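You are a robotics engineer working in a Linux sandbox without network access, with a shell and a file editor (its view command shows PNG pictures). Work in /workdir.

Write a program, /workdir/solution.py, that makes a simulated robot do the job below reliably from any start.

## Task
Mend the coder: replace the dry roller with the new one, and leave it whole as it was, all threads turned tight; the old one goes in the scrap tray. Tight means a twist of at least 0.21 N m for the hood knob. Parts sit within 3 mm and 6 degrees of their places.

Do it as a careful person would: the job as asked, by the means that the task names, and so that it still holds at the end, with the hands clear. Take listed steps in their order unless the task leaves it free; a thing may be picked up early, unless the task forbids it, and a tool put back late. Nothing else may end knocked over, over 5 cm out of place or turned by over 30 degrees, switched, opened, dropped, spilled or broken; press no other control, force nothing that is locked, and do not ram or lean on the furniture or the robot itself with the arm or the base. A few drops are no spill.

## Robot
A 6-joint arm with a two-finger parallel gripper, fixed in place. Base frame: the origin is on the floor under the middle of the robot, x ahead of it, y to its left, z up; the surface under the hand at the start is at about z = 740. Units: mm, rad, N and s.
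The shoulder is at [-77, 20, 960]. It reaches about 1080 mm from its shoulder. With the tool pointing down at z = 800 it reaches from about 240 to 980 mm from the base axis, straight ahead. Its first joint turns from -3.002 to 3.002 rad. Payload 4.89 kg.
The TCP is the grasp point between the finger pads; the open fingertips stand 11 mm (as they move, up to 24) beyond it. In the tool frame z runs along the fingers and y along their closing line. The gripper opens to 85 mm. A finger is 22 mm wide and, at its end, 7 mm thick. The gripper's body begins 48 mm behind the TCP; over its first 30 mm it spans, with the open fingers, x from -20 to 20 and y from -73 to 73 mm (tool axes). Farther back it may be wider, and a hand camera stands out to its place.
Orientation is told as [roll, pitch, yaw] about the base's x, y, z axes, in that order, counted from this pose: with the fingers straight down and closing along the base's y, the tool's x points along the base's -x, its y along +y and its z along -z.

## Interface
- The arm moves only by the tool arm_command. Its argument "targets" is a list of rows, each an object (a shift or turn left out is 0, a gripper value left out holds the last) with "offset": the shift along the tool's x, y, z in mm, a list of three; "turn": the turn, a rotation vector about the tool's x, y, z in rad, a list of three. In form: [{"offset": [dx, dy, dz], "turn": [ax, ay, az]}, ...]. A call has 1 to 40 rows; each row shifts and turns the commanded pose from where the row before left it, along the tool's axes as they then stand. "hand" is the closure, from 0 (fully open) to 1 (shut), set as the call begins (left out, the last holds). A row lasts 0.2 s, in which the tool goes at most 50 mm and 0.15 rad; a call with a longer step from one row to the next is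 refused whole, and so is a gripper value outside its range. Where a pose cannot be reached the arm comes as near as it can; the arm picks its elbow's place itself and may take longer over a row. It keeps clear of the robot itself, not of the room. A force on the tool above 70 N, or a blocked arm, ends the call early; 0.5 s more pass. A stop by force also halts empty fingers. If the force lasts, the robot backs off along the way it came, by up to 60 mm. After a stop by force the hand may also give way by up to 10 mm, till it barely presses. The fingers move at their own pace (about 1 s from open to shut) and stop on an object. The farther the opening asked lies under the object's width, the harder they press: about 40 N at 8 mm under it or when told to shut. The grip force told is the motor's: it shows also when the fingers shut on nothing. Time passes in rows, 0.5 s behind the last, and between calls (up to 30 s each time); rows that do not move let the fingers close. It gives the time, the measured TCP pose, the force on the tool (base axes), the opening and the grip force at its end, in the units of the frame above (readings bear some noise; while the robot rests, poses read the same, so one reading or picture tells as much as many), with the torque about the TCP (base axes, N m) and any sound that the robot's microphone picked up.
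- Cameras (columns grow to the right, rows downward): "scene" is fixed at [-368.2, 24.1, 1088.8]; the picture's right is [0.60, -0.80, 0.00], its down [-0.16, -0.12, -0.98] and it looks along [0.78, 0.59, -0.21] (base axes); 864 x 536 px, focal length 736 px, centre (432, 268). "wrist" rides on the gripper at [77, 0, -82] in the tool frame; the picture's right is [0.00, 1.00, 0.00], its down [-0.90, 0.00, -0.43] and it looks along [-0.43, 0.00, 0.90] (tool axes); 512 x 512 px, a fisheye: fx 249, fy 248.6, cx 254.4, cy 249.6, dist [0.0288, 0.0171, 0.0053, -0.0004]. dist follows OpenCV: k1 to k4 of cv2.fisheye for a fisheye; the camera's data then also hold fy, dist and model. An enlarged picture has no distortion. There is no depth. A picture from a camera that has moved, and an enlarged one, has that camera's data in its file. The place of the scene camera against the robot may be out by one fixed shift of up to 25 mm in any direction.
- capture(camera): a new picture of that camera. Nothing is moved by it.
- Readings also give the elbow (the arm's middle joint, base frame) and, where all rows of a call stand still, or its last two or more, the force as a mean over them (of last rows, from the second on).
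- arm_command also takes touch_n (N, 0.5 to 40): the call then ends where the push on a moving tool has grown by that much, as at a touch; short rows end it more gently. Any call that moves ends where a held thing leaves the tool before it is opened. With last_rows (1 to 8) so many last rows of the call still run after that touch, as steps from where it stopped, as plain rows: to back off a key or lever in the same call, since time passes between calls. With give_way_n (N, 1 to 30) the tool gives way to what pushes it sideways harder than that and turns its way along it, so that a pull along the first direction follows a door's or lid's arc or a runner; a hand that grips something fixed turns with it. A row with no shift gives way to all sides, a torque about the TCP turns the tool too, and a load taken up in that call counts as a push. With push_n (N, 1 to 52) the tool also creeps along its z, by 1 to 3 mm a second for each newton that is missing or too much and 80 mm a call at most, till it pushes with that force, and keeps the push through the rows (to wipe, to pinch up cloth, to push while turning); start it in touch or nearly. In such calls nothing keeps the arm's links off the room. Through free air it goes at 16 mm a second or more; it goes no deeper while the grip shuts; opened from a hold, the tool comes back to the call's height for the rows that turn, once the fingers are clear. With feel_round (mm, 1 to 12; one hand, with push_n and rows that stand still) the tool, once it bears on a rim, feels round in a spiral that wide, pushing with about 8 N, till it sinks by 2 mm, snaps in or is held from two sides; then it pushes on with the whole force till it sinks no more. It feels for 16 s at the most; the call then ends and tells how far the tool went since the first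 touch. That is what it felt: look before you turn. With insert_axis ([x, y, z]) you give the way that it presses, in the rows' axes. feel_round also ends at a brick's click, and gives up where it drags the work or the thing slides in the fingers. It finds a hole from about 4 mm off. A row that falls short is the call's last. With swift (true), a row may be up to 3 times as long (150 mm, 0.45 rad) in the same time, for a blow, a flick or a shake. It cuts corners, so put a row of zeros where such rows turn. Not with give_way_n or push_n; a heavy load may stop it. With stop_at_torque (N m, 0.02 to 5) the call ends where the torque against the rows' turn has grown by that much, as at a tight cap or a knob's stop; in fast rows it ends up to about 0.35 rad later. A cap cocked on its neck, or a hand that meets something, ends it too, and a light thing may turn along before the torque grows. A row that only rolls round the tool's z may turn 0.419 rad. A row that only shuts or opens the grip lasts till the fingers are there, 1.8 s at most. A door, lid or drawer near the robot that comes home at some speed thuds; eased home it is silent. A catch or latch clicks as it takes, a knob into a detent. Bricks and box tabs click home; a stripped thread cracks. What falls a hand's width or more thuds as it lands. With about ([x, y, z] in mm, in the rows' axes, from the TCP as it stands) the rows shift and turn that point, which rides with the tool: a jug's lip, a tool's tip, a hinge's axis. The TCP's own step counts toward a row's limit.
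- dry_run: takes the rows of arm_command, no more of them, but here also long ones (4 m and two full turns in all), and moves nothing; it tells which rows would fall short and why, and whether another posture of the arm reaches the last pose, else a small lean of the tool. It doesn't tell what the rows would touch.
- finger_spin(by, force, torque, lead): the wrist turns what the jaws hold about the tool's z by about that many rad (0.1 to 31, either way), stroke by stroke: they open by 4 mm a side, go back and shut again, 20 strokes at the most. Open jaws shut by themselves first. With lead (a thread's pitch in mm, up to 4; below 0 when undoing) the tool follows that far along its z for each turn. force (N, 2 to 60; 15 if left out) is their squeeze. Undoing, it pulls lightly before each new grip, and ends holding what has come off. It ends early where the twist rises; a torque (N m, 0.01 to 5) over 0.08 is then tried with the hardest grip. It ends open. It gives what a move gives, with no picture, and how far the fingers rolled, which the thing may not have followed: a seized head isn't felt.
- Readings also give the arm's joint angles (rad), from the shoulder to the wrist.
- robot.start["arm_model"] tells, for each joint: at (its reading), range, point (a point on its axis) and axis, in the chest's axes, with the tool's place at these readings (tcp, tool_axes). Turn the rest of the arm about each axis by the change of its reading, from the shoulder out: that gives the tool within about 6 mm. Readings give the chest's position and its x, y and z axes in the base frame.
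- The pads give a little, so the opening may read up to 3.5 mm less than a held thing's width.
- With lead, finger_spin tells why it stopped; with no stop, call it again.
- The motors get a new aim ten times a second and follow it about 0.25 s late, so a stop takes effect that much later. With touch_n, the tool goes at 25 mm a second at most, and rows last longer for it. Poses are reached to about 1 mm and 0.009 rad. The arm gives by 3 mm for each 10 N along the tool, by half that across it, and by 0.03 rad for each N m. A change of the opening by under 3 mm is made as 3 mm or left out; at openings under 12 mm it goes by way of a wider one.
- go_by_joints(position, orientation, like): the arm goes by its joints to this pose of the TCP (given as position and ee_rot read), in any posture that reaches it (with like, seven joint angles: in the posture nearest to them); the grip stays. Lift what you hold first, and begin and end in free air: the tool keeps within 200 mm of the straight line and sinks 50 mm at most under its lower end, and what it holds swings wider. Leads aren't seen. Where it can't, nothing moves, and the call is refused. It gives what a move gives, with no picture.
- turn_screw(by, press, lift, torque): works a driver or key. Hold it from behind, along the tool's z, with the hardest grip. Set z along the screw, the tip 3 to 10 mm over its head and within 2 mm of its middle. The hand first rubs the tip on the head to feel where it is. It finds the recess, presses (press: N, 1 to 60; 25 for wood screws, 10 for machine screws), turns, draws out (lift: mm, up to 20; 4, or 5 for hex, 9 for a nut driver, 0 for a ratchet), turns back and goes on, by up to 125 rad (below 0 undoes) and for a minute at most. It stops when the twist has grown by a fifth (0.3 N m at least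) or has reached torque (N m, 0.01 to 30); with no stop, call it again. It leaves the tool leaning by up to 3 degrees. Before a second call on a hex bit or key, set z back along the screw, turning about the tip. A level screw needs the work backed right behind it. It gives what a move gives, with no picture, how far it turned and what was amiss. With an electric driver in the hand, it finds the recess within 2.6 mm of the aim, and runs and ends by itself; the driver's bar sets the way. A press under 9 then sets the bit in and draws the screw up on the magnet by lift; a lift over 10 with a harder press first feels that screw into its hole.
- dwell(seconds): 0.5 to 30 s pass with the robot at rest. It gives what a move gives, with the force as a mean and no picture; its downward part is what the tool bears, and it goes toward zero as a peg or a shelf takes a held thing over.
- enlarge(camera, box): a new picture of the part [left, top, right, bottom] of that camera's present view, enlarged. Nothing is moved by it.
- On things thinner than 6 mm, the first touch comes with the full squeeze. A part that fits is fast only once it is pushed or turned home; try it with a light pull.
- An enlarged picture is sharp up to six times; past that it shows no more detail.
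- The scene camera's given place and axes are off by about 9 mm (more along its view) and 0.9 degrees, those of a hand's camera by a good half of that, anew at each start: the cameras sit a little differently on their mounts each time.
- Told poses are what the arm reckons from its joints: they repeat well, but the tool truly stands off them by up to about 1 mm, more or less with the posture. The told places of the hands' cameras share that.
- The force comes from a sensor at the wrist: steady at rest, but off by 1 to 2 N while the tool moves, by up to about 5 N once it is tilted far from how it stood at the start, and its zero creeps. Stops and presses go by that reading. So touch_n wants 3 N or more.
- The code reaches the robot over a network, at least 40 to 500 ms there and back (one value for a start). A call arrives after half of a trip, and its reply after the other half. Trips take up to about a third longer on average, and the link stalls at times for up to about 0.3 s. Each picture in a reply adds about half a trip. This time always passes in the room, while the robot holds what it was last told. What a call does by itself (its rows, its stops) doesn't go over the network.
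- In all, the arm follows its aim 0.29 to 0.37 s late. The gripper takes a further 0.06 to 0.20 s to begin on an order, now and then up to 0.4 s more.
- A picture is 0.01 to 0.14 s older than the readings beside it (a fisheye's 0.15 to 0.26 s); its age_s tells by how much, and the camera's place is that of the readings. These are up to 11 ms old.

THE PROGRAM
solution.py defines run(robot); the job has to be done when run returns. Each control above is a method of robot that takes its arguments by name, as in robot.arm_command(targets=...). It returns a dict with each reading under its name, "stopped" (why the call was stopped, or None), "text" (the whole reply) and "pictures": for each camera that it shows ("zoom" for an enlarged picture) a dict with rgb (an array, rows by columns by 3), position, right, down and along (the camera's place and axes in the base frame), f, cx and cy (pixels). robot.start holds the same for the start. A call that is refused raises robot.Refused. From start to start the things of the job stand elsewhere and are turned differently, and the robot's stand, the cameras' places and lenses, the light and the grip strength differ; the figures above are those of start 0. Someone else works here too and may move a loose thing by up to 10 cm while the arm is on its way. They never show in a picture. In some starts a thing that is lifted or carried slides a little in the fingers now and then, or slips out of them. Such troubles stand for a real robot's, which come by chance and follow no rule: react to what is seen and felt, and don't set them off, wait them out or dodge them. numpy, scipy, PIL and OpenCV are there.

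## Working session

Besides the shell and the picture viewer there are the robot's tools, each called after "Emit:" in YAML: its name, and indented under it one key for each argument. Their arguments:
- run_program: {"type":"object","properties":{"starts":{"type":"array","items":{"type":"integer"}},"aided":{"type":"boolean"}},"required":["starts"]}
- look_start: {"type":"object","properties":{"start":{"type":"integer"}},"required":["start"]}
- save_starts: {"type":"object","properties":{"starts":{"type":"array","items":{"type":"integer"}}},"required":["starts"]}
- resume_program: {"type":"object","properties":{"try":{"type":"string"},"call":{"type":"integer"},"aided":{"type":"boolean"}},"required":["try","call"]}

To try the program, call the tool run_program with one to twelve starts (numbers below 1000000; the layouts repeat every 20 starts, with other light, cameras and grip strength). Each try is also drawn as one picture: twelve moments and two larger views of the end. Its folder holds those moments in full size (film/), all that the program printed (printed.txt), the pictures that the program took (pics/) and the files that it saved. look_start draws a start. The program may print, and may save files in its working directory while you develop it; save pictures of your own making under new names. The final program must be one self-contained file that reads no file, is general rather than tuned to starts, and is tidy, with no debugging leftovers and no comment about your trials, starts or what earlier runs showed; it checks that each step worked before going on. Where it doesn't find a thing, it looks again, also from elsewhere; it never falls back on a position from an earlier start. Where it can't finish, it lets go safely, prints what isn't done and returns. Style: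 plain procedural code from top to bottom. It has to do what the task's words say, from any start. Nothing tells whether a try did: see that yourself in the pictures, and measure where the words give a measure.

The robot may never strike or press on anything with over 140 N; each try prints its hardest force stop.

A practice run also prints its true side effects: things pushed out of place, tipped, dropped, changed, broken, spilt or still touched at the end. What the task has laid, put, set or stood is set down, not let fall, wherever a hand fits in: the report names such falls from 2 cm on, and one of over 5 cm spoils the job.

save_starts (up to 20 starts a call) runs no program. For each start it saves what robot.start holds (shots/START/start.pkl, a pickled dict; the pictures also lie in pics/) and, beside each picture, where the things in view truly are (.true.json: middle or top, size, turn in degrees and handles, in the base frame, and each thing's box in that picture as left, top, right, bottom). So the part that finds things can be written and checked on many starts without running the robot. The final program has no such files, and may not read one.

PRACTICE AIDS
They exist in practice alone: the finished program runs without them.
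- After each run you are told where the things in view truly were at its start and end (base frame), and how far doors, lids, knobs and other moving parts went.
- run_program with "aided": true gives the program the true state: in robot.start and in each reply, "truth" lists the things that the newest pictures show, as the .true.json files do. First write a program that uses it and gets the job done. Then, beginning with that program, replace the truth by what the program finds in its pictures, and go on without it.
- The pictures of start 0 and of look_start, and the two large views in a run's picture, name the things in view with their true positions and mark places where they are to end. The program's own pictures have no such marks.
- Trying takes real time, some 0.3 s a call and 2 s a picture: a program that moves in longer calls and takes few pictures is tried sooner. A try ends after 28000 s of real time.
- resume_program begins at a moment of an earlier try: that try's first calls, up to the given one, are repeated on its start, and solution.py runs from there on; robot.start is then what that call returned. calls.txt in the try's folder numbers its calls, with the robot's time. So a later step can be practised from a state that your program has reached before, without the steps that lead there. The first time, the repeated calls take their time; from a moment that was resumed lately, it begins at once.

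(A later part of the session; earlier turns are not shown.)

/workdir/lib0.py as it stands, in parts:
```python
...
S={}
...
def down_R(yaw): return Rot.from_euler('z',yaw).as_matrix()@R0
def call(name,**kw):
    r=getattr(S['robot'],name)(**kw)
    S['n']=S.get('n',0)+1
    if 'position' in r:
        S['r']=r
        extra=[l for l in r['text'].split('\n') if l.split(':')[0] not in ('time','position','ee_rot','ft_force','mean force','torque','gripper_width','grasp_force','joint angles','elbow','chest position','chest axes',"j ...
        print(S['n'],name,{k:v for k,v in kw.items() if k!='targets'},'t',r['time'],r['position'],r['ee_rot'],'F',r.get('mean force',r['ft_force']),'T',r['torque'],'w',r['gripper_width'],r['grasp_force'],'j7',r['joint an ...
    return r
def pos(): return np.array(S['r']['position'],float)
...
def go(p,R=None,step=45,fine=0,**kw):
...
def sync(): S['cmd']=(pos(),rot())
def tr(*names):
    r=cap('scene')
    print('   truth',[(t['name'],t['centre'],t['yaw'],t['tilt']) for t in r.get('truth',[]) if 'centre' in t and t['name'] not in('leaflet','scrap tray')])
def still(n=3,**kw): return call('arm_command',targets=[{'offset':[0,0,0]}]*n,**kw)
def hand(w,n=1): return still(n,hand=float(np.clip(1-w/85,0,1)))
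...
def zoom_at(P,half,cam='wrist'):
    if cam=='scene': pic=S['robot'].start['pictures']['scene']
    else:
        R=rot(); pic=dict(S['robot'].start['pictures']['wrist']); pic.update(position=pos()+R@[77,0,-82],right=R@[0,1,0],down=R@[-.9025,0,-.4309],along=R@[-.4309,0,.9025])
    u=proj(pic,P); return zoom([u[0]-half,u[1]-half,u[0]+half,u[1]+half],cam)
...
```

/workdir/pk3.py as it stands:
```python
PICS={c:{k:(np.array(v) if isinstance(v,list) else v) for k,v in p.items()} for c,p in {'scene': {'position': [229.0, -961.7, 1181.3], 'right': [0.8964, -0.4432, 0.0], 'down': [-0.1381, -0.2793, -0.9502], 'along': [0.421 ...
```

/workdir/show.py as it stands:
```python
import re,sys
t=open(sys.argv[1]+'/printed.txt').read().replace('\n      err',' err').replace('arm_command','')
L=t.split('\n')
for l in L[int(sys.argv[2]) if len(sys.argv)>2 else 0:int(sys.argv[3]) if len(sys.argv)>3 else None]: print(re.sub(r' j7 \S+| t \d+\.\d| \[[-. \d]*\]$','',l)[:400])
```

```bash
cd /workdir && python3 show.py runs/007_start3 0 12; cat > exp.py <<'EOF'
def run(robot):
    S['robot']=robot;S['r']=robot.start;S['n']=158
    robot.start['pictures']=PICS
    yaw=np.radians(-90); c=np.array([670,-334,0.])
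    U=np.array([np.cos(yaw),np.sin(yaw),0]);V=np.array([-U[1],U[0],0]);Z=np.array([0,0,1.])
    k=c+36*U; s=c-6*U
    R=down_R(yaw)
    print('ROLLER')
    for off in (2*U,3.5*V):
        go(s+Z*850,R); go(s+off+Z*862,R); go(s+off+Z*805,R,touch_n=4,step=10); 
        if pos()[2]>818:
            still(5,push_n=8,feel_round=5); sync()
        still()
    go(s+Z*850,R); go(s+Z*805,R,touch_n=4,step=10); hand(55); go(s+Z*880,R); zoom_at(s+Z*815,50)
    print('CAP')
    pc=np.array([540,-236,0.])
    go(pc+Z*880,R);go(pc+Z*767,R); hand(14); go(pc+Z*880,R); go(s+Z*880,R)
    for off in (0*U,1.5*U,3*V):
        go(s+off+Z*860,R); go(s+off+Z*830,R,touch_n=4,step=10); still(); 
        if off.any(): still(5,push_n=20,feel_round=5); sync()
        else: go(s+Z*830,R,touch_n=25,step=3)
        still(); tr()
        if off[0]==0 and off[1]==0 or off@U>1: go(s+Z*860,R,step=5)
    hand(45); go(s+Z*900,R,hand=0); tr()
    print('HOOD')
    ph=np.array([450,-364,0.])
    go(ph+Z*900,R); go(ph+Z*794,R); hand(48); go(ph+Z*930,R); go(c+Z*930,R)
    for off in (0*U,1.5*U,-1.5*U,2.5*V,0*U):
        go(c+off+Z*900,R); go(c+off+Z*820,R,touch_n=4,step=10); still(); tr()
        if pos()[2]>832:
            still(5,push_n=8,feel_round=5); sync(); tr()
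    hand(85); go(c+Z*920,R)
    print('KNOB')
    pk=np.array([540,-316,0.]); R=down_R(yaw+np.pi/2)
    go(pk+Z*920,R,hand=0.35); go(pk+Z*770,R); hand(24); go(pk+Z*910,R); go(k+Z*910,R)
    for off in (1.5*U,3*V,0*U):
        go(k+off+Z*890,R); go(k+off+Z*865,R,touch_n=4,step=10); still(); tr()
        still(5,push_n=8,feel_round=4); sync(); tr()
EOF
cat lib0.py pk3.py exp.py > solution.py; tail -1 runs/007_start3/calls.txt
```

```text
118  {} [539.6, -234.1, 889.8] [0.003, 0.002, -1.574] F [0.1, 0.1, 0.0] T [-0.01, 0.0, 0.0] w 22.0 36.3   err [-0.3 -0.1 -0.1]
119  {} [539.2, -234.2, 774.8] [0.003, 0.002, -1.574] F [0.1, -0.1, 0.4] T [0.01, 0.02, 0.01] w 22.0 36.6   err [-0.6 -0.1 -0.1]
120  {'touch_n': 4} [539.7, -234.7, 767.9] [0.003, 0.002, -1.574] F [-0.1, -0.2, 1.5] T [0.05, -0.04, -0.01] w 22.0 36.3  ['row 1: TOUCH'] err [-0.1 -0.7 -0. ]
121  {'hand': 0.47058823529411764} [539.7, -234.7, 767.9] [0.003, 0.002, -1.574] F [-0.25, -0.17, 0.63] T [0.0, -0.07, 0.0] w 44.8 0.1  
122  {} [539.6, -234.3, 860.0] [0.005, 0.002, -1.574] F [-0.1, -0.2, 0.1] T [0.0, 0.0, -0.02] w 44.8 0.0   err [-0.3 -0.2  0. ]
   truth [('new roller', [576.0, -418.0, 756.0], 55.0, 0), ('amber hood', [450.0, -364.0, 770.0], -90.0, 0), ('red retaining cap', [540.0, -236.0, 747.0], -90.0, 0), ('hood knob', [540.0, -316.0, 752.0], -90.0, 0), ('dry roller', [670.0, -328.0, 798.0], -90.0, 0)]
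125  {'hand': 0.3} [670.9, -327.5, 890.0] [0.001, 0.004, -1.574] F [-0.1, 0.1, 0.2] T [-0.05, -0.02, -0.01] w 59.6 0.1   err [0.9 0.5 0. ]
127  {} [670.8, -328.1, 815.0] [0.003, 0.002, -1.574] F [0.2, 0.2, 0.1] T [-0.04, 0.02, 0.0] w 59.6 0.2   err [ 0.6 -0.1  0. ]
128  {'hand': 0.6705882352941177} [670.4, -328.1, 814.7] [0.003, 0.002, -1.574] F [0.01, -0.02, 0.57] T [-0.01, -0.03, 0.02] w 36.0 36.4  
129  {} [670.4, -328.1, 814.7] [0.003, 0.002, -1.574] F [0.07, -0.02, 0.48] T [0.0, 0.04, 0.01] w 36.0 36.7  
131  {} [669.9, -327.8, 829.8] [0.003, 0.002, -1.574] F [0.5, 0.3, 0.0] T [-0.02, 0.07, -0.01] w 36.0 36.2   err [-0.1  0.1 -0.1]
132  {} [670.4, -328.1, 890.3] [0.003, 0.002, -1.574] F [-0.3, -0.2, -0.2] T [0.02, -0.06, -0.02] w 36.0 36.4   err [ 0.3 -0.1  0.1]
158 366.9 s enlarge
```

Emit:
resume_program:
  try: "007_start3"
  call: 158
  aided: true

```text
start 3: the program ran to its end; ended at 543 s after 97 calls; force stops 0; side effects: coder knob is still touched; picture: runs/008_start3/film.png
truly, at the start (base frame, mm): new roller middle [576.0, -418.0, 756.0], turned 55.0 degrees; amber hood middle [670.0, -334.0, 806.0], turned -90.0 degrees; hood knob middle [670.0, -370.0, 848.0], turned -90.0 degrees; scrap tray top [515.0, -85.0, 744.0], turned -78.0 degrees; scrap tray middle [515.0, -85.0, 755.0], turned -78.0 degrees
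truly, at the end (base frame, mm): new roller middle [670.0, -328.0, 798.0], turned 55.0 degrees; amber hood middle [670.0, -334.0, 806.0], turned -90.0 degrees; hood knob middle [670.0, -370.0, 855.0], turned -89.0 degrees; dry roller middle [515.0, -85.0, 760.0], turned -90.0 degrees; scrap tray top [515.0, -85.0, 744.0], turned -78.0 degrees; leaflet middle [911.0, -330.0, 873.0], turned -87.0 degrees; scrap tray middle [515.0, -85.0, 755.0], turned -78.0 degrees
 F [0.2, 0.0, 1.0] T [-0.06, -0.02, 0.02] w 32.4 36.5 j7 -0.731  ['row 3: TOUCH']
      err [ 0.6  0.2 -0. ] [-0.  2.  2.]
246 arm_command {} t 524.2 [673.7, -369.7, 876.7] [0.0, 0.004, 0.002] F [0.07, 0.13, 0.38] T [-0.06, 0.03, 0.02] w 32.4 36.1 j7 -0.731  
   truth [('new roller', [670.0, -328.0, 798.0], 55.0, 0), ('amber hood', [670.0, -334.0, 806.0], -90.0, 0), ('red retaining cap', [670.0, -328.0, 822.0], -90.0, 0), ('hood knob', [673.0, -370.0, 859.0], -90.0, 0), ('dry roller', [515.0, -85.0, 760.0], -90.0, 0)]
248 arm_command {'push_n': 8, 'feel_round': 4} t 533.6 [670.0, -370.2, 872.9] [-0.004, 0.005, 0.0] F [-0.64, 0.57, 7.62] T [-0.06, -0.04, 0.0] w 32.4 36.3 j7 -0.733  ['the tool went since the first touch: [-3.6, -0.5, -3.6]', 'row 5: it sank and bears again, or is held from two sides; the commanded pose is now the measured one']
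   truth [('new roller', [670.0, -328.0, 798.0], 55.0, 0), ('amber hood', [670.0, -334.0, 806.0], -90.0, 0), ('red retaining cap', [670.0, -328.0, 822.0], -90.0, 0), ('hood knob', [670.0, -370.0, 855.0], -89.0, 0), ('dry roller', [515.0, -85.0, 760.0], -90.0, 0)]
250 arm_command {} t 534.8 [670.2, -370.2, 890.3] [0.0, 0.002, 0.0] F [-0.1, 0.4, -0.1] T [-0.08, -0.04, 0.0] w 32.4 36.7 j7 -0.735  
      err [ 0.1 -0.1  0.1] [0. 2. 0.]
251 arm_command {'touch_n': 4} t 536.5 [670.2, -370.3, 873.3] [0.002, -0.002, 0.0] F [-0.5, -0.1, 0.7] T [-0.01, -0.01, -0.03] w 32.4 36.6 j7 -0.737  ['row 3: TOUCH']
      err [ 0.2 -0.3 -0. ] [ 2. -2.  0.]
252 arm_command {} t 537.8 [670.2, -370.3, 873.3] [0.002, -0.002, 0.0] F [-0.3, -0.08, 0.37] T [-0.03, -0.04, -0.02] w 32.4 36.2 j7 -0.737  
   truth [('new roller', [670.0, -328.0, 798.0], 55.0, 0), ('amber hood', [670.0, -334.0, 806.0], -90.0, 0), ('red retaining cap', [670.0, -328.0, 822.0], -90.0, 0), ('hood knob', [670.0, -370.0, 855.0], -89.0, 0), ('dry roller', [515.0, -85.0, 760.0], -90.0, 0)]
254 arm_command {'push_n': 8, 'feel_round': 4} t 542.6 [669.9, -370.2, 873.2] [-0.002, -0.014, 0.002] F [-1.32, 0.44, 7.75] T [0.04, -0.18, 0.02] w 32.4 35.9 j7 -0.738  ['the tool went since the first touch: [-0.2, 0.1, 0.0]', 'row 5: it sank and bears again, or is held from two sides; the commanded pose is now the measured one']
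   truth [('new roller', [670.0, -328.0, 798.0], 55.0, 0), ('amber hood', [670.0, -334.0, 806.0], -90.0, 0), ('red retaining cap', [670.0, -328.0, 822.0], -90.0, 0), ('hood knob', [670.0, -370.0, 855.0], -89.0, 0), ('dry roller', [515.0, -85.0, 760.0], -90.0, 0)]
```

```bash
cd /workdir && python3 show.py runs/008_start3 | python3 -c "
import sys,re
for l in sys.stdin:
    if 'truth' in l:
        l='      '+' '.join(m for m in re.findall(r\"\('(?:amber|red|hood|new).*?\)\",l) if not any(x in m for x in ('[450.0, -364.0, 770.0]','[540.0, -316.0, 752.0]','[670.0, -328.0, 798.0]','[670.0, -328.0, 822.0]')))
    elif re.match(r'\d+  \{\} ',l) and 'err' in l and 'row' not in l and 'heard' not in l: continue
    print(re.sub(r' T \[.*?\]|; the commanded.*one','',l.rstrip()))
"
```

```text
ROLLER
161  {'touch_n': 4} [669.8, -329.1, 826.8] [0.002, 0.0, -1.574] F [1.0, 0.2, -0.5] w 35.6 36.1  ['row 5: TOUCH'] err [-0.2  0.8 -0. ]
162  {'push_n': 8, 'feel_round': 5} [669.8, -328.9, 815.7] [0.002, -0.003, -1.574] F [-0.4, 0.7, 7.21] w 35.6 35.6  ['the tool went since the first touch: [-0.1, 0.2, -0.2]']
163  {} [669.8, -328.9, 815.6] [0.002, -0.003, -1.574] F [2.96, 5.32, 8.23] w 35.6 35.5
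166  {'touch_n': 4} [671.9, -329.3, 848.2] [-0.007, 0.004, -1.574] F [-0.9, -0.1, 0.0] w 35.6 35.8  ['row 3: TOUCH'] err [-1.4 -0.7 -0. ]
167  {'push_n': 8, 'feel_round': 5} [670.6, -328.6, 815.6] [-0.002, -0.002, -1.574] F [-1.37, 0.75, 3.77] w 35.6 35.8  ['the tool went since the first touch: [-1.7, 0.7, -32.3]', 'row 5: it sank and bears again, or is held from two sides']
168  {} [670.5, -328.5, 815.6] [-0.002, -0.002, -1.574] F [0.11, -0.29, 0.65] w 35.6 35.9
170  {'touch_n': 4} [670.0, -328.7, 815.6] [-0.002, -0.002, -1.574] F [0.4, 0.0, 1.1] w 35.6 36.0  ['row 5: TOUCH'] err [-0.  -0.7 -0. ]
171  {'hand': 0.3529411764705882} [669.9, -328.6, 815.7] [-0.002, -0.002, -1.574] F [0.05, 0.3, 0.62] w 55.6 0.1
CAP
176  {'hand': 0.8352941176470589} [539.6, -236.3, 766.2] [-0.002, -0.001, -1.574] F [0.04, 0.22, 0.67] w 22.0 35.9
180  {'touch_n': 4} [669.9, -328.7, 841.0] [-0.002, -0.003, -1.574] F [0.7, -0.9, -1.7] w 22.0 36.6  ['heard: snap', 'row 4: TOUCH'] err [-0.1 -0.7 -0. ]
181  {} [669.9, -328.7, 841.0] [-0.003, -0.003, -1.574] F [0.09, -0.92, -2.51] w 22.0 36.1
182  {'touch_n': 25} [669.9, -328.7, 841.0] [0.0, -0.003, -1.574] F [-5.0, 3.8, 20.6] w 22.0 36.2   err [-0.1 -0.7 11. ]
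183  {} [669.9, -328.7, 840.9] [0.0, -0.003, -1.574] F [-4.83, 3.7, 20.6] w 22.0 36.0

185  {} [670.1, -328.4, 860.7] [-0.002, -0.002, -1.574] F [0.6, 0.2, 0.0] w 22.0 35.8  ['heard: pop'] err [ 0.1 -0.3  0.3]
187  {'touch_n': 4} [670.0, -328.8, 841.1] [-0.002, -0.002, -1.574] F [-0.7, 1.5, -1.2] w 22.0 35.3  ['heard: snap', 'row 4: TOUCH'] err [ 0.1  0.7 -0. ]
188  {} [670.0, -328.8, 841.1] [-0.002, -0.002, -1.574] F [-1.24, 2.1, -2.22] w 22.0 36.1
189  {'push_n': 20, 'feel_round': 5} [669.9, -328.7, 840.9] [0.007, -0.006, -1.574] F [0.1, 0.78, 8.53] w 22.0 35.4  ['the tool went since the first touch: [-0.1, 0.1, -0.1]', 'row 5: it sank and bears again, or is held from two sides']
190  {} [669.9, -328.7, 840.9] [0.005, -0.005, -1.574] F [0.28, 0.38, 0.7] w 22.0 36.4

192  {} [670.7, -327.8, 860.0] [-0.003, -0.002, -1.574] F [0.2, -0.1, 0.1] w 22.0 36.0  ['heard: pop'] err [0.5 0.1 0. ]
194  {'touch_n': 4} [672.6, -328.3, 849.0] [-0.003, -0.002, -1.574] F [0.1, -0.5, 1.2] w 22.0 35.7  ['row 3: TOUCH'] err [-0.3 -0.3 -0. ]
195  {} [672.5, -328.2, 849.0] [-0.003, -0.002, -1.574] F [0.06, -0.22, 1.54] w 22.0 35.7
196  {'push_n': 20, 'feel_round': 5} [670.1, -329.1, 841.1] [0.005, 0.002, -1.574] F [-0.36, 0.75, 8.61] w 22.0 36.3  ['the tool went since the first touch: [-2.9, -0.7, -7.6]', 'heard: snap', 'row 5: it sank and bears again, or is held from two sides']
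197  {} [670.1, -329.1, 841.1] [0.005, 0.002, -1.574] F [0.51, 0.02, 0.62] w 22.0 35.8

199  {'hand': 0.47058823529411764} [670.0, -329.1, 841.1] [0.005, 0.002, -1.574] F [0.04, 0.32, 0.21] w 44.8 0.1
200  {'hand': 0} [670.0, -327.5, 899.1] [0.005, 0.002, -1.574] F [0.4, 0.4, 0.0] w 84.8 0.1   err [ 0.   0.5 -0.9]

HOOD
204  {'hand': 0.43529411764705883} [450.0, -364.1, 794.2] [0.0, -0.002, -1.573] F [-0.39, -0.02, 0.95] w 56.0 36.8
208  {'touch_n': 4} [669.9, -334.5, 830.0] [0.0, -0.002, -1.573] F [-0.2, 0.2, 1.3] w 56.0 36.7  ['row 9: TOUCH'] err [-0.1 -0.5 -0. ]
209  {} [669.8, -334.5, 830.0] [0.0, -0.002, -1.574] F [-0.04, 0.17, 0.47] w 56.0 37.1
      ('amber hood', [670.0, -334.0, 806.0], -90.0, 0)
212  {'touch_n': 4} [670.2, -335.4, 829.8] [0.0, -0.002, -1.573] F [-0.2, -0.2, 1.0] w 56.0 36.5  ['row 8: TOUCH'] err [ 0.2  0.1 -0. ]
213  {} [670.1, -335.4, 829.8] [0.0, -0.002, -1.573] F [-0.19, -0.06, 0.55] w 56.0 35.8
      ('amber hood', [670.0, -335.0, 806.0], -90.0, 0)
216  {'touch_n': 4} [670.3, -332.6, 844.9] [0.0, -0.002, -1.573] F [-0.1, 0.0, -0.3] w 56.0 36.4  ['row 7: TOUCH'] err [ 0.3 -0.2  0. ]
217  {} [670.2, -332.7, 845.0] [0.0, -0.002, -1.573] F [-0.08, 0.1, -0.58] w 56.0 36.0
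      ('amber hood', [670.0, -332.0, 821.0], -90.0, 0)
219  {'push_n': 8, 'feel_round': 5} [670.1, -334.4, 829.9] [0.0, 0.0, -1.573] F [-0.66, -2.1, 4.36] w 56.0 36.2  ['the tool went since the first touch: [-0.5, -0.5, -13.0]', 'row 5: it sank and bears again, or is held from two sides']
      ('amber hood', [670.0, -334.0, 806.0], -90.0, 0)
222  {'touch_n': 4} [672.1, -333.6, 844.9] [-0.002, 0.0, -1.574] F [0.0, -0.2, -0.9] w 56.0 36.3  ['row 8: TOUCH'] err [-0.4  0.4  0. ]
223  {} [672.2, -333.5, 845.0] [-0.002, 0.0, -1.573] F [0.15, -0.05, -0.84] w 56.0 36.5
      ('amber hood', [672.0, -333.0, 821.0], -90.0, 0)
225  {'push_n': 8, 'feel_round': 5} [671.6, -335.1, 835.2] [-0.014, 0.01, -1.607] F [-1.13, -0.49, 4.79] w 56.0 36.3  ['the tool went since the first touch: [-0.1, -0.5, -8.6]', 'row 5: it sank and bears again, or is held from two sides']
      ('amber hood', [671.0, -334.0, 811.0], -92.0, 1)
228  {'touch_n': 4} [669.9, -334.5, 829.8] [0.003, 0.0, -1.572] F [-0.5, -0.3, 1.1] w 56.0 36.5  ['row 9: TOUCH'] err [-0.1 -0.5  0. ]
229  {} [669.9, -334.5, 829.9] [0.003, 0.0, -1.572] F [-0.16, -0.25, 0.8] w 56.0 36.1
      ('amber hood', [670.0, -334.0, 806.0], -90.0, 0)
231  {'hand': 0.0} [669.9, -334.5, 829.9] [0.003, 0.0, -1.572] F [-0.2, 0.0, 0.49] w 85.2 0.2
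KNOB
233  {'hand': 0.35} [539.5, -316.1, 920.2] [0.002, -0.009, -0.003] F [0.4, 0.8, 0.2] w 55.2 0.0   err [-0.5 -0.1  0.2]
235  {'hand': 0.7176470588235294} [540.3, -315.7, 770.0] [0.002, -0.007, -0.005] F [0.1, 0.12, 0.4] w 32.4 36.8
239  {'touch_n': 4} [670.4, -371.1, 875.3] [0.003, -0.003, -0.005] F [-0.2, 1.3, 0.6] w 32.4 36.0  ['row 3: TOUCH'] err [ 0.4  0.4 -0. ]
240  {} [670.5, -371.3, 875.5] [0.003, -0.003, -0.005] F [-0.2, 0.86, 0.28] w 32.4 36.2
      ('amber hood', [670.0, -334.0, 806.0], -90.0, 0) ('hood knob', [670.0, -371.0, 858.0], -90.0, 0)
242  {'push_n': 8, 'feel_round': 4} [669.9, -370.2, 873.2] [0.0, 0.002, -0.007] F [-0.88, 1.79, 7.56] w 32.4 35.5  ['the tool went since the first touch: [-0.3, 1.2, -2.5]', 'row 5: it sank and bears again, or is held from two sides']
      ('amber hood', [670.0, -334.0, 806.0], -90.0, 0) ('hood knob', [670.0, -370.0, 855.0], -90.0, 0)
245  {'touch_n': 4} [673.8, -369.8, 876.6] [0.0, 0.002, 0.002] F [0.2, 0.0, 1.0] w 32.4 36.5  ['row 3: TOUCH'] err [ 0.6  0.2 -0. ]
246  {} [673.7, -369.7, 876.7] [0.0, 0.004, 0.002] F [0.07, 0.13, 0.38] w 32.4 36.1
      ('amber hood', [670.0, -334.0, 806.0], -90.0, 0) ('hood knob', [673.0, -370.0, 859.0], -90.0, 0)
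248  {'push_n': 8, 'feel_round': 4} [670.0, -370.2, 872.9] [-0.004, 0.005, 0.0] F [-0.64, 0.57, 7.62] w 32.4 36.3  ['the tool went since the first touch: [-3.6, -0.5, -3.6]', 'row 5: it sank and bears again, or is held from two sides']
      ('amber hood', [670.0, -334.0, 806.0], -90.0, 0) ('hood knob', [670.0, -370.0, 855.0], -89.0, 0)
251  {'touch_n': 4} [670.2, -370.3, 873.3] [0.002, -0.002, 0.0] F [-0.5, -0.1, 0.7] w 32.4 36.6  ['row 3: TOUCH'] err [ 0.2 -0.3 -0. ]
252  {} [670.2, -370.3, 873.3] [0.002, -0.002, 0.0] F [-0.3, -0.08, 0.37] w 32.4 36.2
      ('amber hood', [670.0, -334.0, 806.0], -90.0, 0) ('hood knob', [670.0, -370.0, 855.0], -89.0, 0)
254  {'push_n': 8, 'feel_round': 4} [669.9, -370.2, 873.2] [-0.002, -0.014, 0.002] F [-1.32, 0.44, 7.75] w 32.4 35.9  ['the tool went since the first touch: [-0.2, 0.1, 0.0]', 'row 5: it sank and bears again, or is held from two sides']
      ('amber hood', [670.0, -334.0, 806.0], -90.0, 0) ('hood knob', [670.0, -370.0, 855.0], -89.0, 0)
```

```bash
cd /workdir && cat > exp.py <<'EOF'
def run(robot):
    S['robot']=robot;S['r']=robot.start;S['n']=255
    robot.start['pictures']=PICS
    yaw=np.radians(-90); c=np.array([670,-334,0.])
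    U=np.array([np.cos(yaw),np.sin(yaw),0]);V=np.array([-U[1],U[0],0]);Z=np.array([0,0,1.])
    k=c+36*U; s=c-6*U
    for i in range(5):
        r=call('finger_spin',by=25,force=20,lead=1.25,torque=0.3); tr()
        if 'stopped' in r['text']: break
    print(r['text'])
    sync(); zoom_at(k+Z*850,40,'scene')
    R=down_R(yaw+np.pi/2); go(k+Z*866,R); hand(20); still()
    for i in range(8):
        call('arm_command',targets=[{'turn':[0,0,0.01]}]+[{'turn':[0,0,0]}]*4)
        if abs(S['r']['torque'][2])>0.5: break
    tr(); hand(55); sync(); go(k+Z*950,R); tr()
EOF
cat lib0.py pk3.py exp.py > solution.py; tail -1 runs/008_start3/calls.txt
```

```text
255 542.7 s capture
```

Emit:
resume_program:
  try: "008_start3"
  call: 255
  aided: true

```text
start 3: the program ran to its end; ended at 737 s after 22 calls; force stops 0; side effects: none; picture: runs/009_start3/film.png
truly, at the start (base frame, mm): new roller middle [576.0, -418.0, 756.0], turned 55.0 degrees; amber hood middle [670.0, -334.0, 806.0], turned -90.0 degrees; hood knob middle [670.0, -370.0, 848.0], turned -90.0 degrees; scrap tray top [515.0, -85.0, 744.0], turned -78.0 degrees; scrap tray middle [515.0, -85.0, 755.0], turned -78.0 degrees
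truly, at the end (base frame, mm): amber hood middle [670.0, -334.0, 806.0], turned -90.0 degrees; hood knob middle [670.0, -370.0, 848.0], turned -107.0 degrees; dry roller middle [515.0, -85.0, 760.0], turned -90.0 degrees; scrap tray top [515.0, -85.0, 744.0], turned -78.0 degrees; leaflet middle [911.0, -330.0, 873.0], turned -87.0 degrees; scrap tray middle [515.0, -85.0, 755.0], turned -78.0 degrees
ist at the wrist rose to the torque asked for
263 arm_command {} t 717.6 [670.1, -370.4, 866.3] [0.001, 0.0, 0.0] F [0.0, 0.3, 0.0] T [-0.06, 0.0, -0.02] w 48.8 0.2 j7 -0.735  
      err [ 0.1 -0.3  0.1] [1. 0. 0.]
264 arm_command {'hand': 0.7647058823529411} t 719.1 [670.1, -370.2, 866.4] [0.001, 0.0, 0.0] F [-0.29, 0.56, 0.5] T [-0.36, -0.01, 0.06] w 31.6 37.1 j7 -0.737  
265 arm_command {} t 720.4 [670.1, -370.2, 866.4] [0.003, 0.0, 0.002] F [-0.26, 0.5, 0.82] T [-0.45, 0.06, 0.13] w 31.6 36.7 j7 -0.737  
266 arm_command {} t 722.1 [670.0, -370.2, 866.3] [0.003, 0.0, -0.003] F [-0.46, 0.11, 0.62] T [-0.14, 0.12, 0.17] w 31.6 36.8 j7 -0.733  
267 arm_command {} t 723.9 [670.0, -370.2, 866.2] [0.004, 0.0, -0.01] F [0.1, -0.06, 0.79] T [0.33, -0.15, 0.08] w 31.6 37.0 j7 -0.724  
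268 arm_command {} t 725.6 [670.0, -370.3, 866.1] [0.005, 0.0, -0.024] F [-0.32, 0.01, 0.76] T [-0.41, 0.14, 0.23] w 31.6 36.9 j7 -0.712  
269 arm_command {} t 727.3 [670.0, -370.2, 866.0] [0.002, 0.0, -0.032] F [-0.09, 0.21, 0.41] T [0.38, -0.15, 0.09] w 31.6 37.2 j7 -0.705  
270 arm_command {} t 729.0 [670.0, -370.2, 865.9] [0.004, 0.002, -0.044] F [-0.28, -0.02, 0.79] T [-0.51, 0.07, 0.23] w 31.6 36.4 j7 -0.691  
271 arm_command {} t 730.7 [670.0, -370.2, 865.8] [0.004, 0.001, -0.051] F [-0.27, -0.09, 0.81] T [-0.3, -0.14, 0.18] w 31.6 36.6 j7 -0.684  
272 arm_command {} t 732.4 [669.8, -370.3, 865.8] [0.003, 0.002, -0.063] F [-0.25, -0.2, 0.72] T [0.25, -0.16, 0.09] w 31.6 36.7 j7 -0.672  
273 arm_command {} t 734.1 [669.8, -370.3, 865.8] [0.003, 0.002, -0.07] F [-0.14, -0.21, 0.74] T [0.34, -0.21, 0.11] w 31.6 36.5 j7 -0.665  
   truth [('new roller', [670.0, -328.0, 798.0], 55.0, 0), ('amber hood', [670.0, -334.0, 806.0], -90.0, 0), ('red retaining cap', [670.0, -328.0, 822.0], -90.0, 0), ('hood knob', [670.0, -370.0, 848.0], -107.0, 0), ('dry roller', [515.0, -85.0, 760.0], -90.0, 0)]
275 arm_command {'hand': 0.3529411764705882} t 735.5 [669.8, -370.4, 865.7] [0.004, 0.002, -0.079] F [-0.03, -0.09, 0.11] T [0.0, 0.0, -0.04] w 55.6 0.0 j7 -0.656  
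276 arm_command {} t 736.6 [670.5, -369.4, 951.1] [-0.005, 0.0, 0.0] F [-0.1, 0.1, 0.4] T [0.0, -0.01, -0.03] w 55.6 0.0 j7 -0.733  
      err [0.4 0.4 0.4] [-5.  0.  0.]
   truth [('new roller', [670.0, -328.0, 798.0], 55.0, 0), ('amber hood', [670.0, -334.0, 806.0], -90.0, 0), ('red retaining cap', [670.0, -328.0, 822.0], -90.0, 0), ('hood knob', [670.0, -370.0, 848.0], -107.0, 0), ('dry roller', [515.0, -85.0, 760.0], -90.0, 0)]
```

```bash
cd /workdir && python3 show.py runs/009_start3 0 24 | cut -c1-330 | sed "s/truth.*hood knob/knob/"
```

```text
256 finger_spin {'by': 25, 'force': 20, 'lead': 1.25, 'torque': 0.3} [669.6, -370.2, 870.1] [0.002, 0.011, 2.981] F [-0.35, 0.39, -0.14] T [-0.11, -0.04, -0.01] w 48.4 0.0  ['fingers rolled: 19.024', 'strokes: 7']
   knob', [670.0, -370.0, 852.0], -99.0, 0), ('dry roller', [515.0, -85.0, 760.0], -90.0, 0)]
258 finger_spin {'by': 25, 'force': 20, 'lead': 1.25, 'torque': 0.3} [670.0, -370.3, 868.2] [0.002, 0.009, 2.988] F [0.26, 0.22, 0.09] T [-0.03, 0.05, -0.01] w 48.4 0.1  ['fingers rolled: 15.708', 'strokes: 6']
   knob', [670.0, -370.0, 848.0], 82.0, 0), ('dry roller', [515.0, -85.0, 760.0], -90.0, 0)]
260 finger_spin {'by': 25, 'force': 20, 'lead': 1.25, 'torque': 0.3} [669.9, -370.5, 868.1] [0.007, -0.011, -0.456] F [-0.19, 0.14, 0.07] T [-0.04, 0.03, -0.02] w 48.8 0.0  ['fingers rolled: 3.246', 'strokes: 4', 'stopped: the twist at the wrist rose to the torque asked for']
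   knob', [670.0, -370.0, 848.0], -103.0, 0), ('dry roller', [515.0, -85.0, 760.0], -90.0, 0)]
time: 715.9
position: [669.9, -370.5, 868.1]
ee_rot: [0.007, -0.011, -0.456]
ft_force: [0.1, 0.2, -0.2]
mean force: [-0.19, 0.14, 0.07]
torque: [-0.04, 0.03, -0.02]
gripper_width: 48.8
grasp_force: 0.0
joint angles: [-0.738, 0.646, 0.0, 1.433, 2.086, 1.562, -0.283]
elbow: [253.9, -166.9, 1300.0]
chest position: [-0.1, -0.1, 960.0]
chest axes: [[1.0, 0.0, 0.0], [0.0, 1.0, 0.0], [0.0, 0.0, 1.0]]
fingers rolled: 3.246
strokes: 4
stopped: the twist at the wrist rose to the torque asked for
263  {} [670.1, -370.4, 866.3] [0.001, 0.0, 0.0] F [0.0, 0.3, 0.0] T [-0.06, 0.0, -0.02] w 48.8 0.2   err [ 0.1 -0.3  0.1]
264  {'hand': 0.7647058823529411} [670.1, -370.2, 866.4] [0.001, 0.0, 0.0] F [-0.29, 0.56, 0.5] T [-0.36, -0.01, 0.06] w 31.6 37.1  
265  {} [670.1, -370.2, 866.4] [0.003, 0.0, 0.002] F [-0.26, 0.5, 0.82] T [-0.45, 0.06, 0.13] w 31.6 36.7  
```

```bash
cd /workdir && cat > exp.py <<'EOF'
def run(robot):
    S['robot']=robot;S['r']=robot.start;S['n']=273
    robot.start['pictures']=PICS
    for i in range(4): call('dwell',seconds=0.5)
    for t in (0.15,0.2,0.25,0.3,0.35,0.4,0.5,0.6,0.8):
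        call('arm_command',targets=[{'turn':[0,0,0.01]}]*30,stop_at_torque=t)
        call('dwell',seconds=0.5)
        tr()
EOF
cat lib0.py pk3.py exp.py > solution.py
```

```text
(no output)
```

Emit:
resume_program:
  try: "009_start3"
  call: 273
  aided: true

```text
start 3: the program ran to its end; ended at 775 s after 31 calls; force stops 0; side effects: coder knob is still touched; picture: runs/010_start3/film.png
truly, at the start (base frame, mm): new roller middle [576.0, -418.0, 756.0], turned 55.0 degrees; amber hood middle [670.0, -334.0, 806.0], turned -90.0 degrees; hood knob middle [670.0, -370.0, 848.0], turned -90.0 degrees; scrap tray top [515.0, -85.0, 744.0], turned -78.0 degrees; scrap tray middle [515.0, -85.0, 755.0], turned -78.0 degrees
truly, at the end (base frame, mm): amber hood middle [670.0, -334.0, 806.0], turned -90.0 degrees; hood knob middle [670.0, -370.0, 848.0], turned -122.0 degrees; dry roller middle [515.0, -85.0, 760.0], turned -90.0 degrees; scrap tray top [515.0, -85.0, 744.0], turned -78.0 degrees; leaflet middle [911.0, -330.0, 873.0], turned -87.0 degrees; scrap tray middle [515.0, -85.0, 755.0], turned -78.0 degrees
y the amount asked; the commanded pose is now the measured one']
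291 dwell {'seconds': 0.5} t 752.5 [669.4, -370.3, 864.9] [0.003, 0.002, -0.153] F [0.0, 0.6, 0.63] T [0.31, -0.19, -0.1] w 31.6 36.9 j7 -0.581  
   truth [('amber hood', [670.0, -334.0, 806.0], -90.0, 0), ('hood knob', [670.0, -370.0, 848.0], -112.0, 0), ('dry roller', [515.0, -85.0, 760.0], -90.0, 0)]
293 arm_command {'stop_at_torque': 0.4} t 755.8 [669.4, -370.2, 864.7] [0.004, 0.0, -0.209] F [-0.3, 2.0, 1.0] T [0.01, -0.15, 0.03] w 31.6 36.4 j7 -0.527  ['row 8: the torque grew by the amount asked; the commanded pose is now the measured one']
294 dwell {'seconds': 0.5} t 756.9 [669.3, -370.2, 864.6] [0.002, 0.0, -0.206] F [-0.59, 0.11, 0.5] T [0.35, -0.17, 0.02] w 31.6 36.9 j7 -0.531  
   truth [('amber hood', [670.0, -334.0, 806.0], -90.0, 0), ('hood knob', [670.0, -370.0, 848.0], -115.0, 0), ('dry roller', [515.0, -85.0, 760.0], -90.0, 0)]
296 arm_command {'stop_at_torque': 0.5} t 760.1 [669.4, -370.1, 864.4] [0.002, 0.0, -0.255] F [-1.1, -0.2, 0.6] T [0.17, -0.17, -0.13] w 31.6 37.2 j7 -0.482  ['row 7: the torque grew by the amount asked; the commanded pose is now the measured one']
297 dwell {'seconds': 0.5} t 761.2 [669.4, -370.1, 864.4] [0.001, 0.0, -0.25] F [-0.24, 0.48, 0.27] T [-0.35, 0.18, 0.07] w 31.6 36.5 j7 -0.485  
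   truth [('amber hood', [670.0, -334.0, 806.0], -90.0, 0), ('hood knob', [670.0, -370.0, 848.0], -117.0, 0), ('dry roller', [515.0, -85.0, 760.0], -90.0, 0)]
299 arm_command {'stop_at_torque': 0.6} t 765.4 [669.4, -370.0, 864.1] [0.002, -0.002, -0.33] F [-0.7, 0.1, -0.1] T [-0.28, 0.13, 0.01] w 32.0 37.0 j7 -0.407  ['row 11: the torque grew by the amount asked; the commanded pose is now the measured one']
300 dwell {'seconds': 0.5} t 766.4 [669.4, -370.0, 864.1] [0.002, 0.0, -0.325] F [-0.46, 0.14, -0.13] T [-0.35, 0.14, 0.25] w 32.0 36.8 j7 -0.41  
   truth [('amber hood', [670.0, -334.0, 806.0], -90.0, 0), ('hood knob', [670.0, -370.0, 848.0], -120.0, 0), ('dry roller', [515.0, -85.0, 760.0], -90.0, 0)]
302 arm_command {'stop_at_torque': 0.8} t 774.0 [669.8, -370.0, 863.9] [0.0, -0.002, -0.618] F [-0.5, 0.0, 0.5] T [0.14, -0.16, 0.22] w 32.4 37.0 j7 -0.117  
303 dwell {'seconds': 0.5} t 775.1 [669.8, -370.0, 863.8] [0.002, -0.002, -0.625] F [-0.64, 0.22, 0.61] T [0.06, -0.11, 0.03] w 32.4 36.8 j7 -0.112  
   truth [('amber hood', [670.0, -334.0, 806.0], -90.0, 0), ('hood knob', [670.0, -370.0, 848.0], -122.0, 0), ('dry roller', [515.0, -85.0, 760.0], -90.0, 0)]
```

```bash
cd /workdir && python3 show.py runs/010_start3 | cut -c1-330 | sed "s/truth.*hood knob/knob/; s/, ('dry.*//"
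```

```text
274 dwell {'seconds': 0.5} [669.7, -370.4, 865.6] [0.003, 0.002, -0.072] F [-0.16, -0.16, 0.73] T [-0.24, -0.1, 0.1] w 31.6 36.9  
275 dwell {'seconds': 0.5} [669.7, -370.4, 865.6] [0.003, 0.002, -0.072] F [-0.24, 0.06, 0.75] T [-0.36, 0.27, 0.19] w 31.6 37.4  
276 dwell {'seconds': 0.5} [669.7, -370.4, 865.6] [0.003, 0.002, -0.073] F [0.07, 0.13, 0.72] T [0.25, 0.04, 0.11] w 31.6 37.1  
277 dwell {'seconds': 0.5} [669.7, -370.4, 865.6] [0.003, 0.002, -0.073] F [-0.13, 0.16, 0.78] T [-0.06, -0.16, 0.01] w 31.6 36.9  
278  {'stop_at_torque': 0.15} [669.7, -370.4, 865.6] [0.003, 0.002, -0.077] F [-1.0, -0.3, 0.1] T [-0.4, -0.04, -0.07] w 31.6 37.1  ['row 2: the torque grew by the amount asked; the commanded pose is now the measured one']
279 dwell {'seconds': 0.5} [669.7, -370.4, 865.5] [0.003, 0.002, -0.075] F [-0.53, 0.49, 0.66] T [-0.12, 0.16, 0.06] w 31.6 36.9  
   knob', [670.0, -370.0, 848.0], -108.0, 0)
281  {'stop_at_torque': 0.2} [669.7, -370.4, 865.5] [0.004, 0.001, -0.079] F [-0.5, 1.1, 0.8] T [-0.5, 0.16, 0.06] w 31.6 37.2  ['row 3: the torque grew by the amount asked; the commanded pose is now the measured one']
282 dwell {'seconds': 0.5} [669.6, -370.4, 865.4] [0.005, 0.002, -0.075] F [-0.23, 0.12, 0.52] T [0.17, 0.03, 0.04] w 31.6 36.9  
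   knob', [670.0, -370.0, 848.0], -108.0, 0)
284  {'stop_at_torque': 0.25} [669.6, -370.4, 865.4] [0.005, 0.002, -0.082] F [-1.1, 1.3, 0.4] T [-0.53, 0.05, -0.02] w 31.6 36.9  ['row 4: the torque grew by the amount asked; the commanded pose is now the measured one']
285 dwell {'seconds': 0.5} [669.6, -370.4, 865.3] [0.005, 0.002, -0.077] F [0.12, 0.52, 0.61] T [0.22, 0.09, -0.03] w 31.6 36.7  
   knob', [670.0, -370.0, 848.0], -108.0, 0)
287  {'stop_at_torque': 0.3} [669.6, -370.4, 865.3] [0.005, 0.002, -0.082] F [-1.0, 3.1, 1.9] T [-0.4, 0.2, 0.07] w 31.6 36.4  ['row 3: the torque grew by the amount asked; the commanded pose is now the measured one']
288 dwell {'seconds': 0.5} [669.6, -370.4, 865.2] [0.005, 0.002, -0.08] F [-0.04, 0.52, 0.79] T [0.32, -0.15, -0.08] w 31.6 36.6  
   knob', [670.0, -370.0, 848.0], -109.0, 0)
290  {'stop_at_torque': 0.35} [669.4, -370.4, 865.2] [0.004, 0.002, -0.159] F [-0.2, -0.4, 0.2] T [-0.19, 0.01, -0.36] w 31.6 36.8  ['row 11: the torque grew by the amount asked; the commanded pose is now the measured one']
291 dwell {'seconds': 0.5} [669.4, -370.3, 864.9] [0.003, 0.002, -0.153] F [0.0, 0.6, 0.63] T [0.31, -0.19, -0.1] w 31.6 36.9  
   knob', [670.0, -370.0, 848.0], -112.0, 0)
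293  {'stop_at_torque': 0.4} [669.4, -370.2, 864.7] [0.004, 0.0, -0.209] F [-0.3, 2.0, 1.0] T [0.01, -0.15, 0.03] w 31.6 36.4  ['row 8: the torque grew by the amount asked; the commanded pose is now the measured one']
294 dwell {'seconds': 0.5} [669.3, -370.2, 864.6] [0.002, 0.0, -0.206] F [-0.59, 0.11, 0.5] T [0.35, -0.17, 0.02] w 31.6 36.9  
   knob', [670.0, -370.0, 848.0], -115.0, 0)
296  {'stop_at_torque': 0.5} [669.4, -370.1, 864.4] [0.002, 0.0, -0.255] F [-1.1, -0.2, 0.6] T [0.17, -0.17, -0.13] w 31.6 37.2  ['row 7: the torque grew by the amount asked; the commanded pose is now the measured one']
297 dwell {'seconds': 0.5} [669.4, -370.1, 864.4] [0.001, 0.0, -0.25] F [-0.24, 0.48, 0.27] T [-0.35, 0.18, 0.07] w 31.6 36.5  
   knob', [670.0, -370.0, 848.0], -117.0, 0)
299  {'stop_at_torque': 0.6} [669.4, -370.0, 864.1] [0.002, -0.002, -0.33] F [-0.7, 0.1, -0.1] T [-0.28, 0.13, 0.01] w 32.0 37.0  ['row 11: the torque grew by the amount asked; the commanded pose is now the measured one']
300 dwell {'seconds': 0.5} [669.4, -370.0, 864.1] [0.002, 0.0, -0.325] F [-0.46, 0.14, -0.13] T [-0.35, 0.14, 0.25] w 32.0 36.8  
   knob', [670.0, -370.0, 848.0], -120.0, 0)
302  {'stop_at_torque': 0.8} [669.8, -370.0, 863.9] [0.0, -0.002, -0.618] F [-0.5, 0.0, 0.5] T [0.14, -0.16, 0.22] w 32.4 37.0  
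303 dwell {'seconds': 0.5} [669.8, -370.0, 863.8] [0.002, -0.002, -0.625] F [-0.64, 0.22, 0.61] T [0.06, -0.11, 0.03] w 32.4 36.8  
   knob', [670.0, -370.0, 848.0], -122.0, 0)
```

```bash
cd /workdir && cat > exp.py <<'EOF'
def run(robot):
    S['robot']=robot;S['r']=robot.start;S['n']=260
    robot.start['pictures']=PICS
    k=np.array([670,-370,0.]);Z=np.array([0,0,1.])
    sync()
    go(k+Z*866,down_R(np.radians(-13))); hand(20); still()
    for i in range(26):
        call('arm_command',targets=[{'turn':[0,0,0.02]}])
        call('dwell',seconds=0.5)
        if i%3==0: tr()
EOF
cat lib0.py pk3.py exp.py > solution.py
```

```text
(no output)
```

Emit:
resume_program:
  try: "009_start3"
  call: 260
  aided: true

```text
start 3: the program ran to its end; ended at 773 s after 64 calls; force stops 0; side effects: coder knob is still touched; picture: runs/011_start3/film.png
truly, at the start (base frame, mm): new roller middle [576.0, -418.0, 756.0], turned 55.0 degrees; amber hood middle [670.0, -334.0, 806.0], turned -90.0 degrees; hood knob middle [670.0, -370.0, 848.0], turned -90.0 degrees; scrap tray top [515.0, -85.0, 744.0], turned -78.0 degrees; scrap tray middle [515.0, -85.0, 755.0], turned -78.0 degrees
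truly, at the end (base frame, mm): amber hood middle [670.0, -334.0, 806.0], turned -90.0 degrees; hood knob middle [670.0, -370.0, 848.0], turned -115.0 degrees; dry roller middle [515.0, -85.0, 760.0], turned -90.0 degrees; scrap tray top [515.0, -85.0, 744.0], turned -78.0 degrees; leaflet middle [911.0, -330.0, 873.0], turned -87.0 degrees; scrap tray middle [515.0, -85.0, 755.0], turned -78.0 degrees
 [670.0, -334.0, 806.0], -90.0, 0), ('hood knob', [670.0, -370.0, 848.0], -110.0, 0), ('dry roller', [515.0, -85.0, 760.0], -90.0, 0)]
309 arm_command {} t 759.9 [670.5, -370.6, 865.6] [0.0, -0.004, -0.614] F [-1.0, -1.9, -1.5] T [-0.03, -0.13, 0.38] w 31.6 36.7 j7 -0.12  
310 dwell {'seconds': 0.5} t 760.9 [670.5, -370.6, 865.6] [-0.004, -0.004, -0.621] F [-1.97, -3.23, -1.28] T [0.27, -0.16, 0.03] w 31.6 37.0 j7 -0.112  
311 arm_command {} t 761.8 [670.5, -370.6, 865.6] [-0.002, -0.005, -0.635] F [-0.6, -6.1, -1.1] T [0.15, -0.09, 0.24] w 31.2 36.6 j7 -0.098  
312 dwell {'seconds': 0.5} t 762.9 [670.4, -370.6, 865.6] [0.002, -0.005, -0.642] F [0.38, -4.84, -1.36] T [-0.15, -0.14, 0.25] w 31.6 37.0 j7 -0.093  
313 arm_command {} t 763.8 [670.5, -370.6, 865.6] [-0.002, -0.005, -0.653] F [-0.9, -5.8, -1.3] T [0.16, -0.29, 0.25] w 31.6 36.5 j7 -0.082  
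314 dwell {'seconds': 0.5} t 764.9 [670.4, -370.6, 865.6] [-0.002, -0.007, -0.658] F [0.53, -4.85, -1.97] T [-0.48, 0.17, 0.28] w 31.6 37.2 j7 -0.075  
   truth [('amber hood', [670.0, -334.0, 806.0], -90.0, 0), ('hood knob', [670.0, -370.0, 848.0], -112.0, 0), ('dry roller', [515.0, -85.0, 760.0], -90.0, 0)]
316 arm_command {} t 765.9 [670.5, -370.6, 865.6] [-0.003, -0.004, -0.674] F [1.0, -4.5, -2.0] T [-0.37, 0.29, 0.41] w 31.6 36.9 j7 -0.059  
317 dwell {'seconds': 0.5} t 766.9 [670.5, -370.5, 865.6] [-0.005, -0.005, -0.681] F [0.44, -4.75, -1.74] T [0.29, -0.44, 0.09] w 31.6 37.3 j7 -0.051  
318 arm_command {} t 767.9 [670.5, -370.6, 865.6] [-0.002, -0.003, -0.695] F [-0.5, -3.2, -1.2] T [-0.33, 0.36, 0.43] w 31.6 37.0 j7 -0.038  
319 dwell {'seconds': 0.5} t 768.9 [670.5, -370.6, 865.6] [-0.002, -0.005, -0.702] F [-2.0, -4.08, -1.28] T [-0.21, 0.09, 0.38] w 31.6 36.9 j7 -0.033  
320 arm_command {} t 769.9 [670.5, -370.6, 865.6] [-0.003, -0.004, -0.715] F [-3.6, -3.7, -1.1] T [0.03, -0.32, 0.26] w 31.6 37.0 j7 -0.017  
321 dwell {'seconds': 0.5} t 771.0 [670.5, -370.7, 865.6] [-0.002, 0.002, -0.72] F [-1.89, -3.92, -0.87] T [0.03, 0.05, 0.11] w 31.6 37.3 j7 -0.012  
   truth [('amber hood', [670.0, -334.0, 806.0], -90.0, 0), ('hood knob', [670.0, -370.0, 848.0], -114.0, 0), ('dry roller', [515.0, -85.0, 760.0], -90.0, 0)]
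323 arm_command {} t 772.0 [670.5, -370.7, 865.6] [-0.005, -0.002, -0.735] F [1.3, -4.9, -2.0] T [0.18, -0.37, 0.34] w 31.6 37.0 j7 0.002  
324 dwell {'seconds': 0.5} t 773.1 [670.5, -370.6, 865.5] [-0.005, -0.003, -0.74] F [0.9, -4.8, -1.79] T [0.13, -0.16, 0.12] w 31.6 36.3 j7 0.007
```

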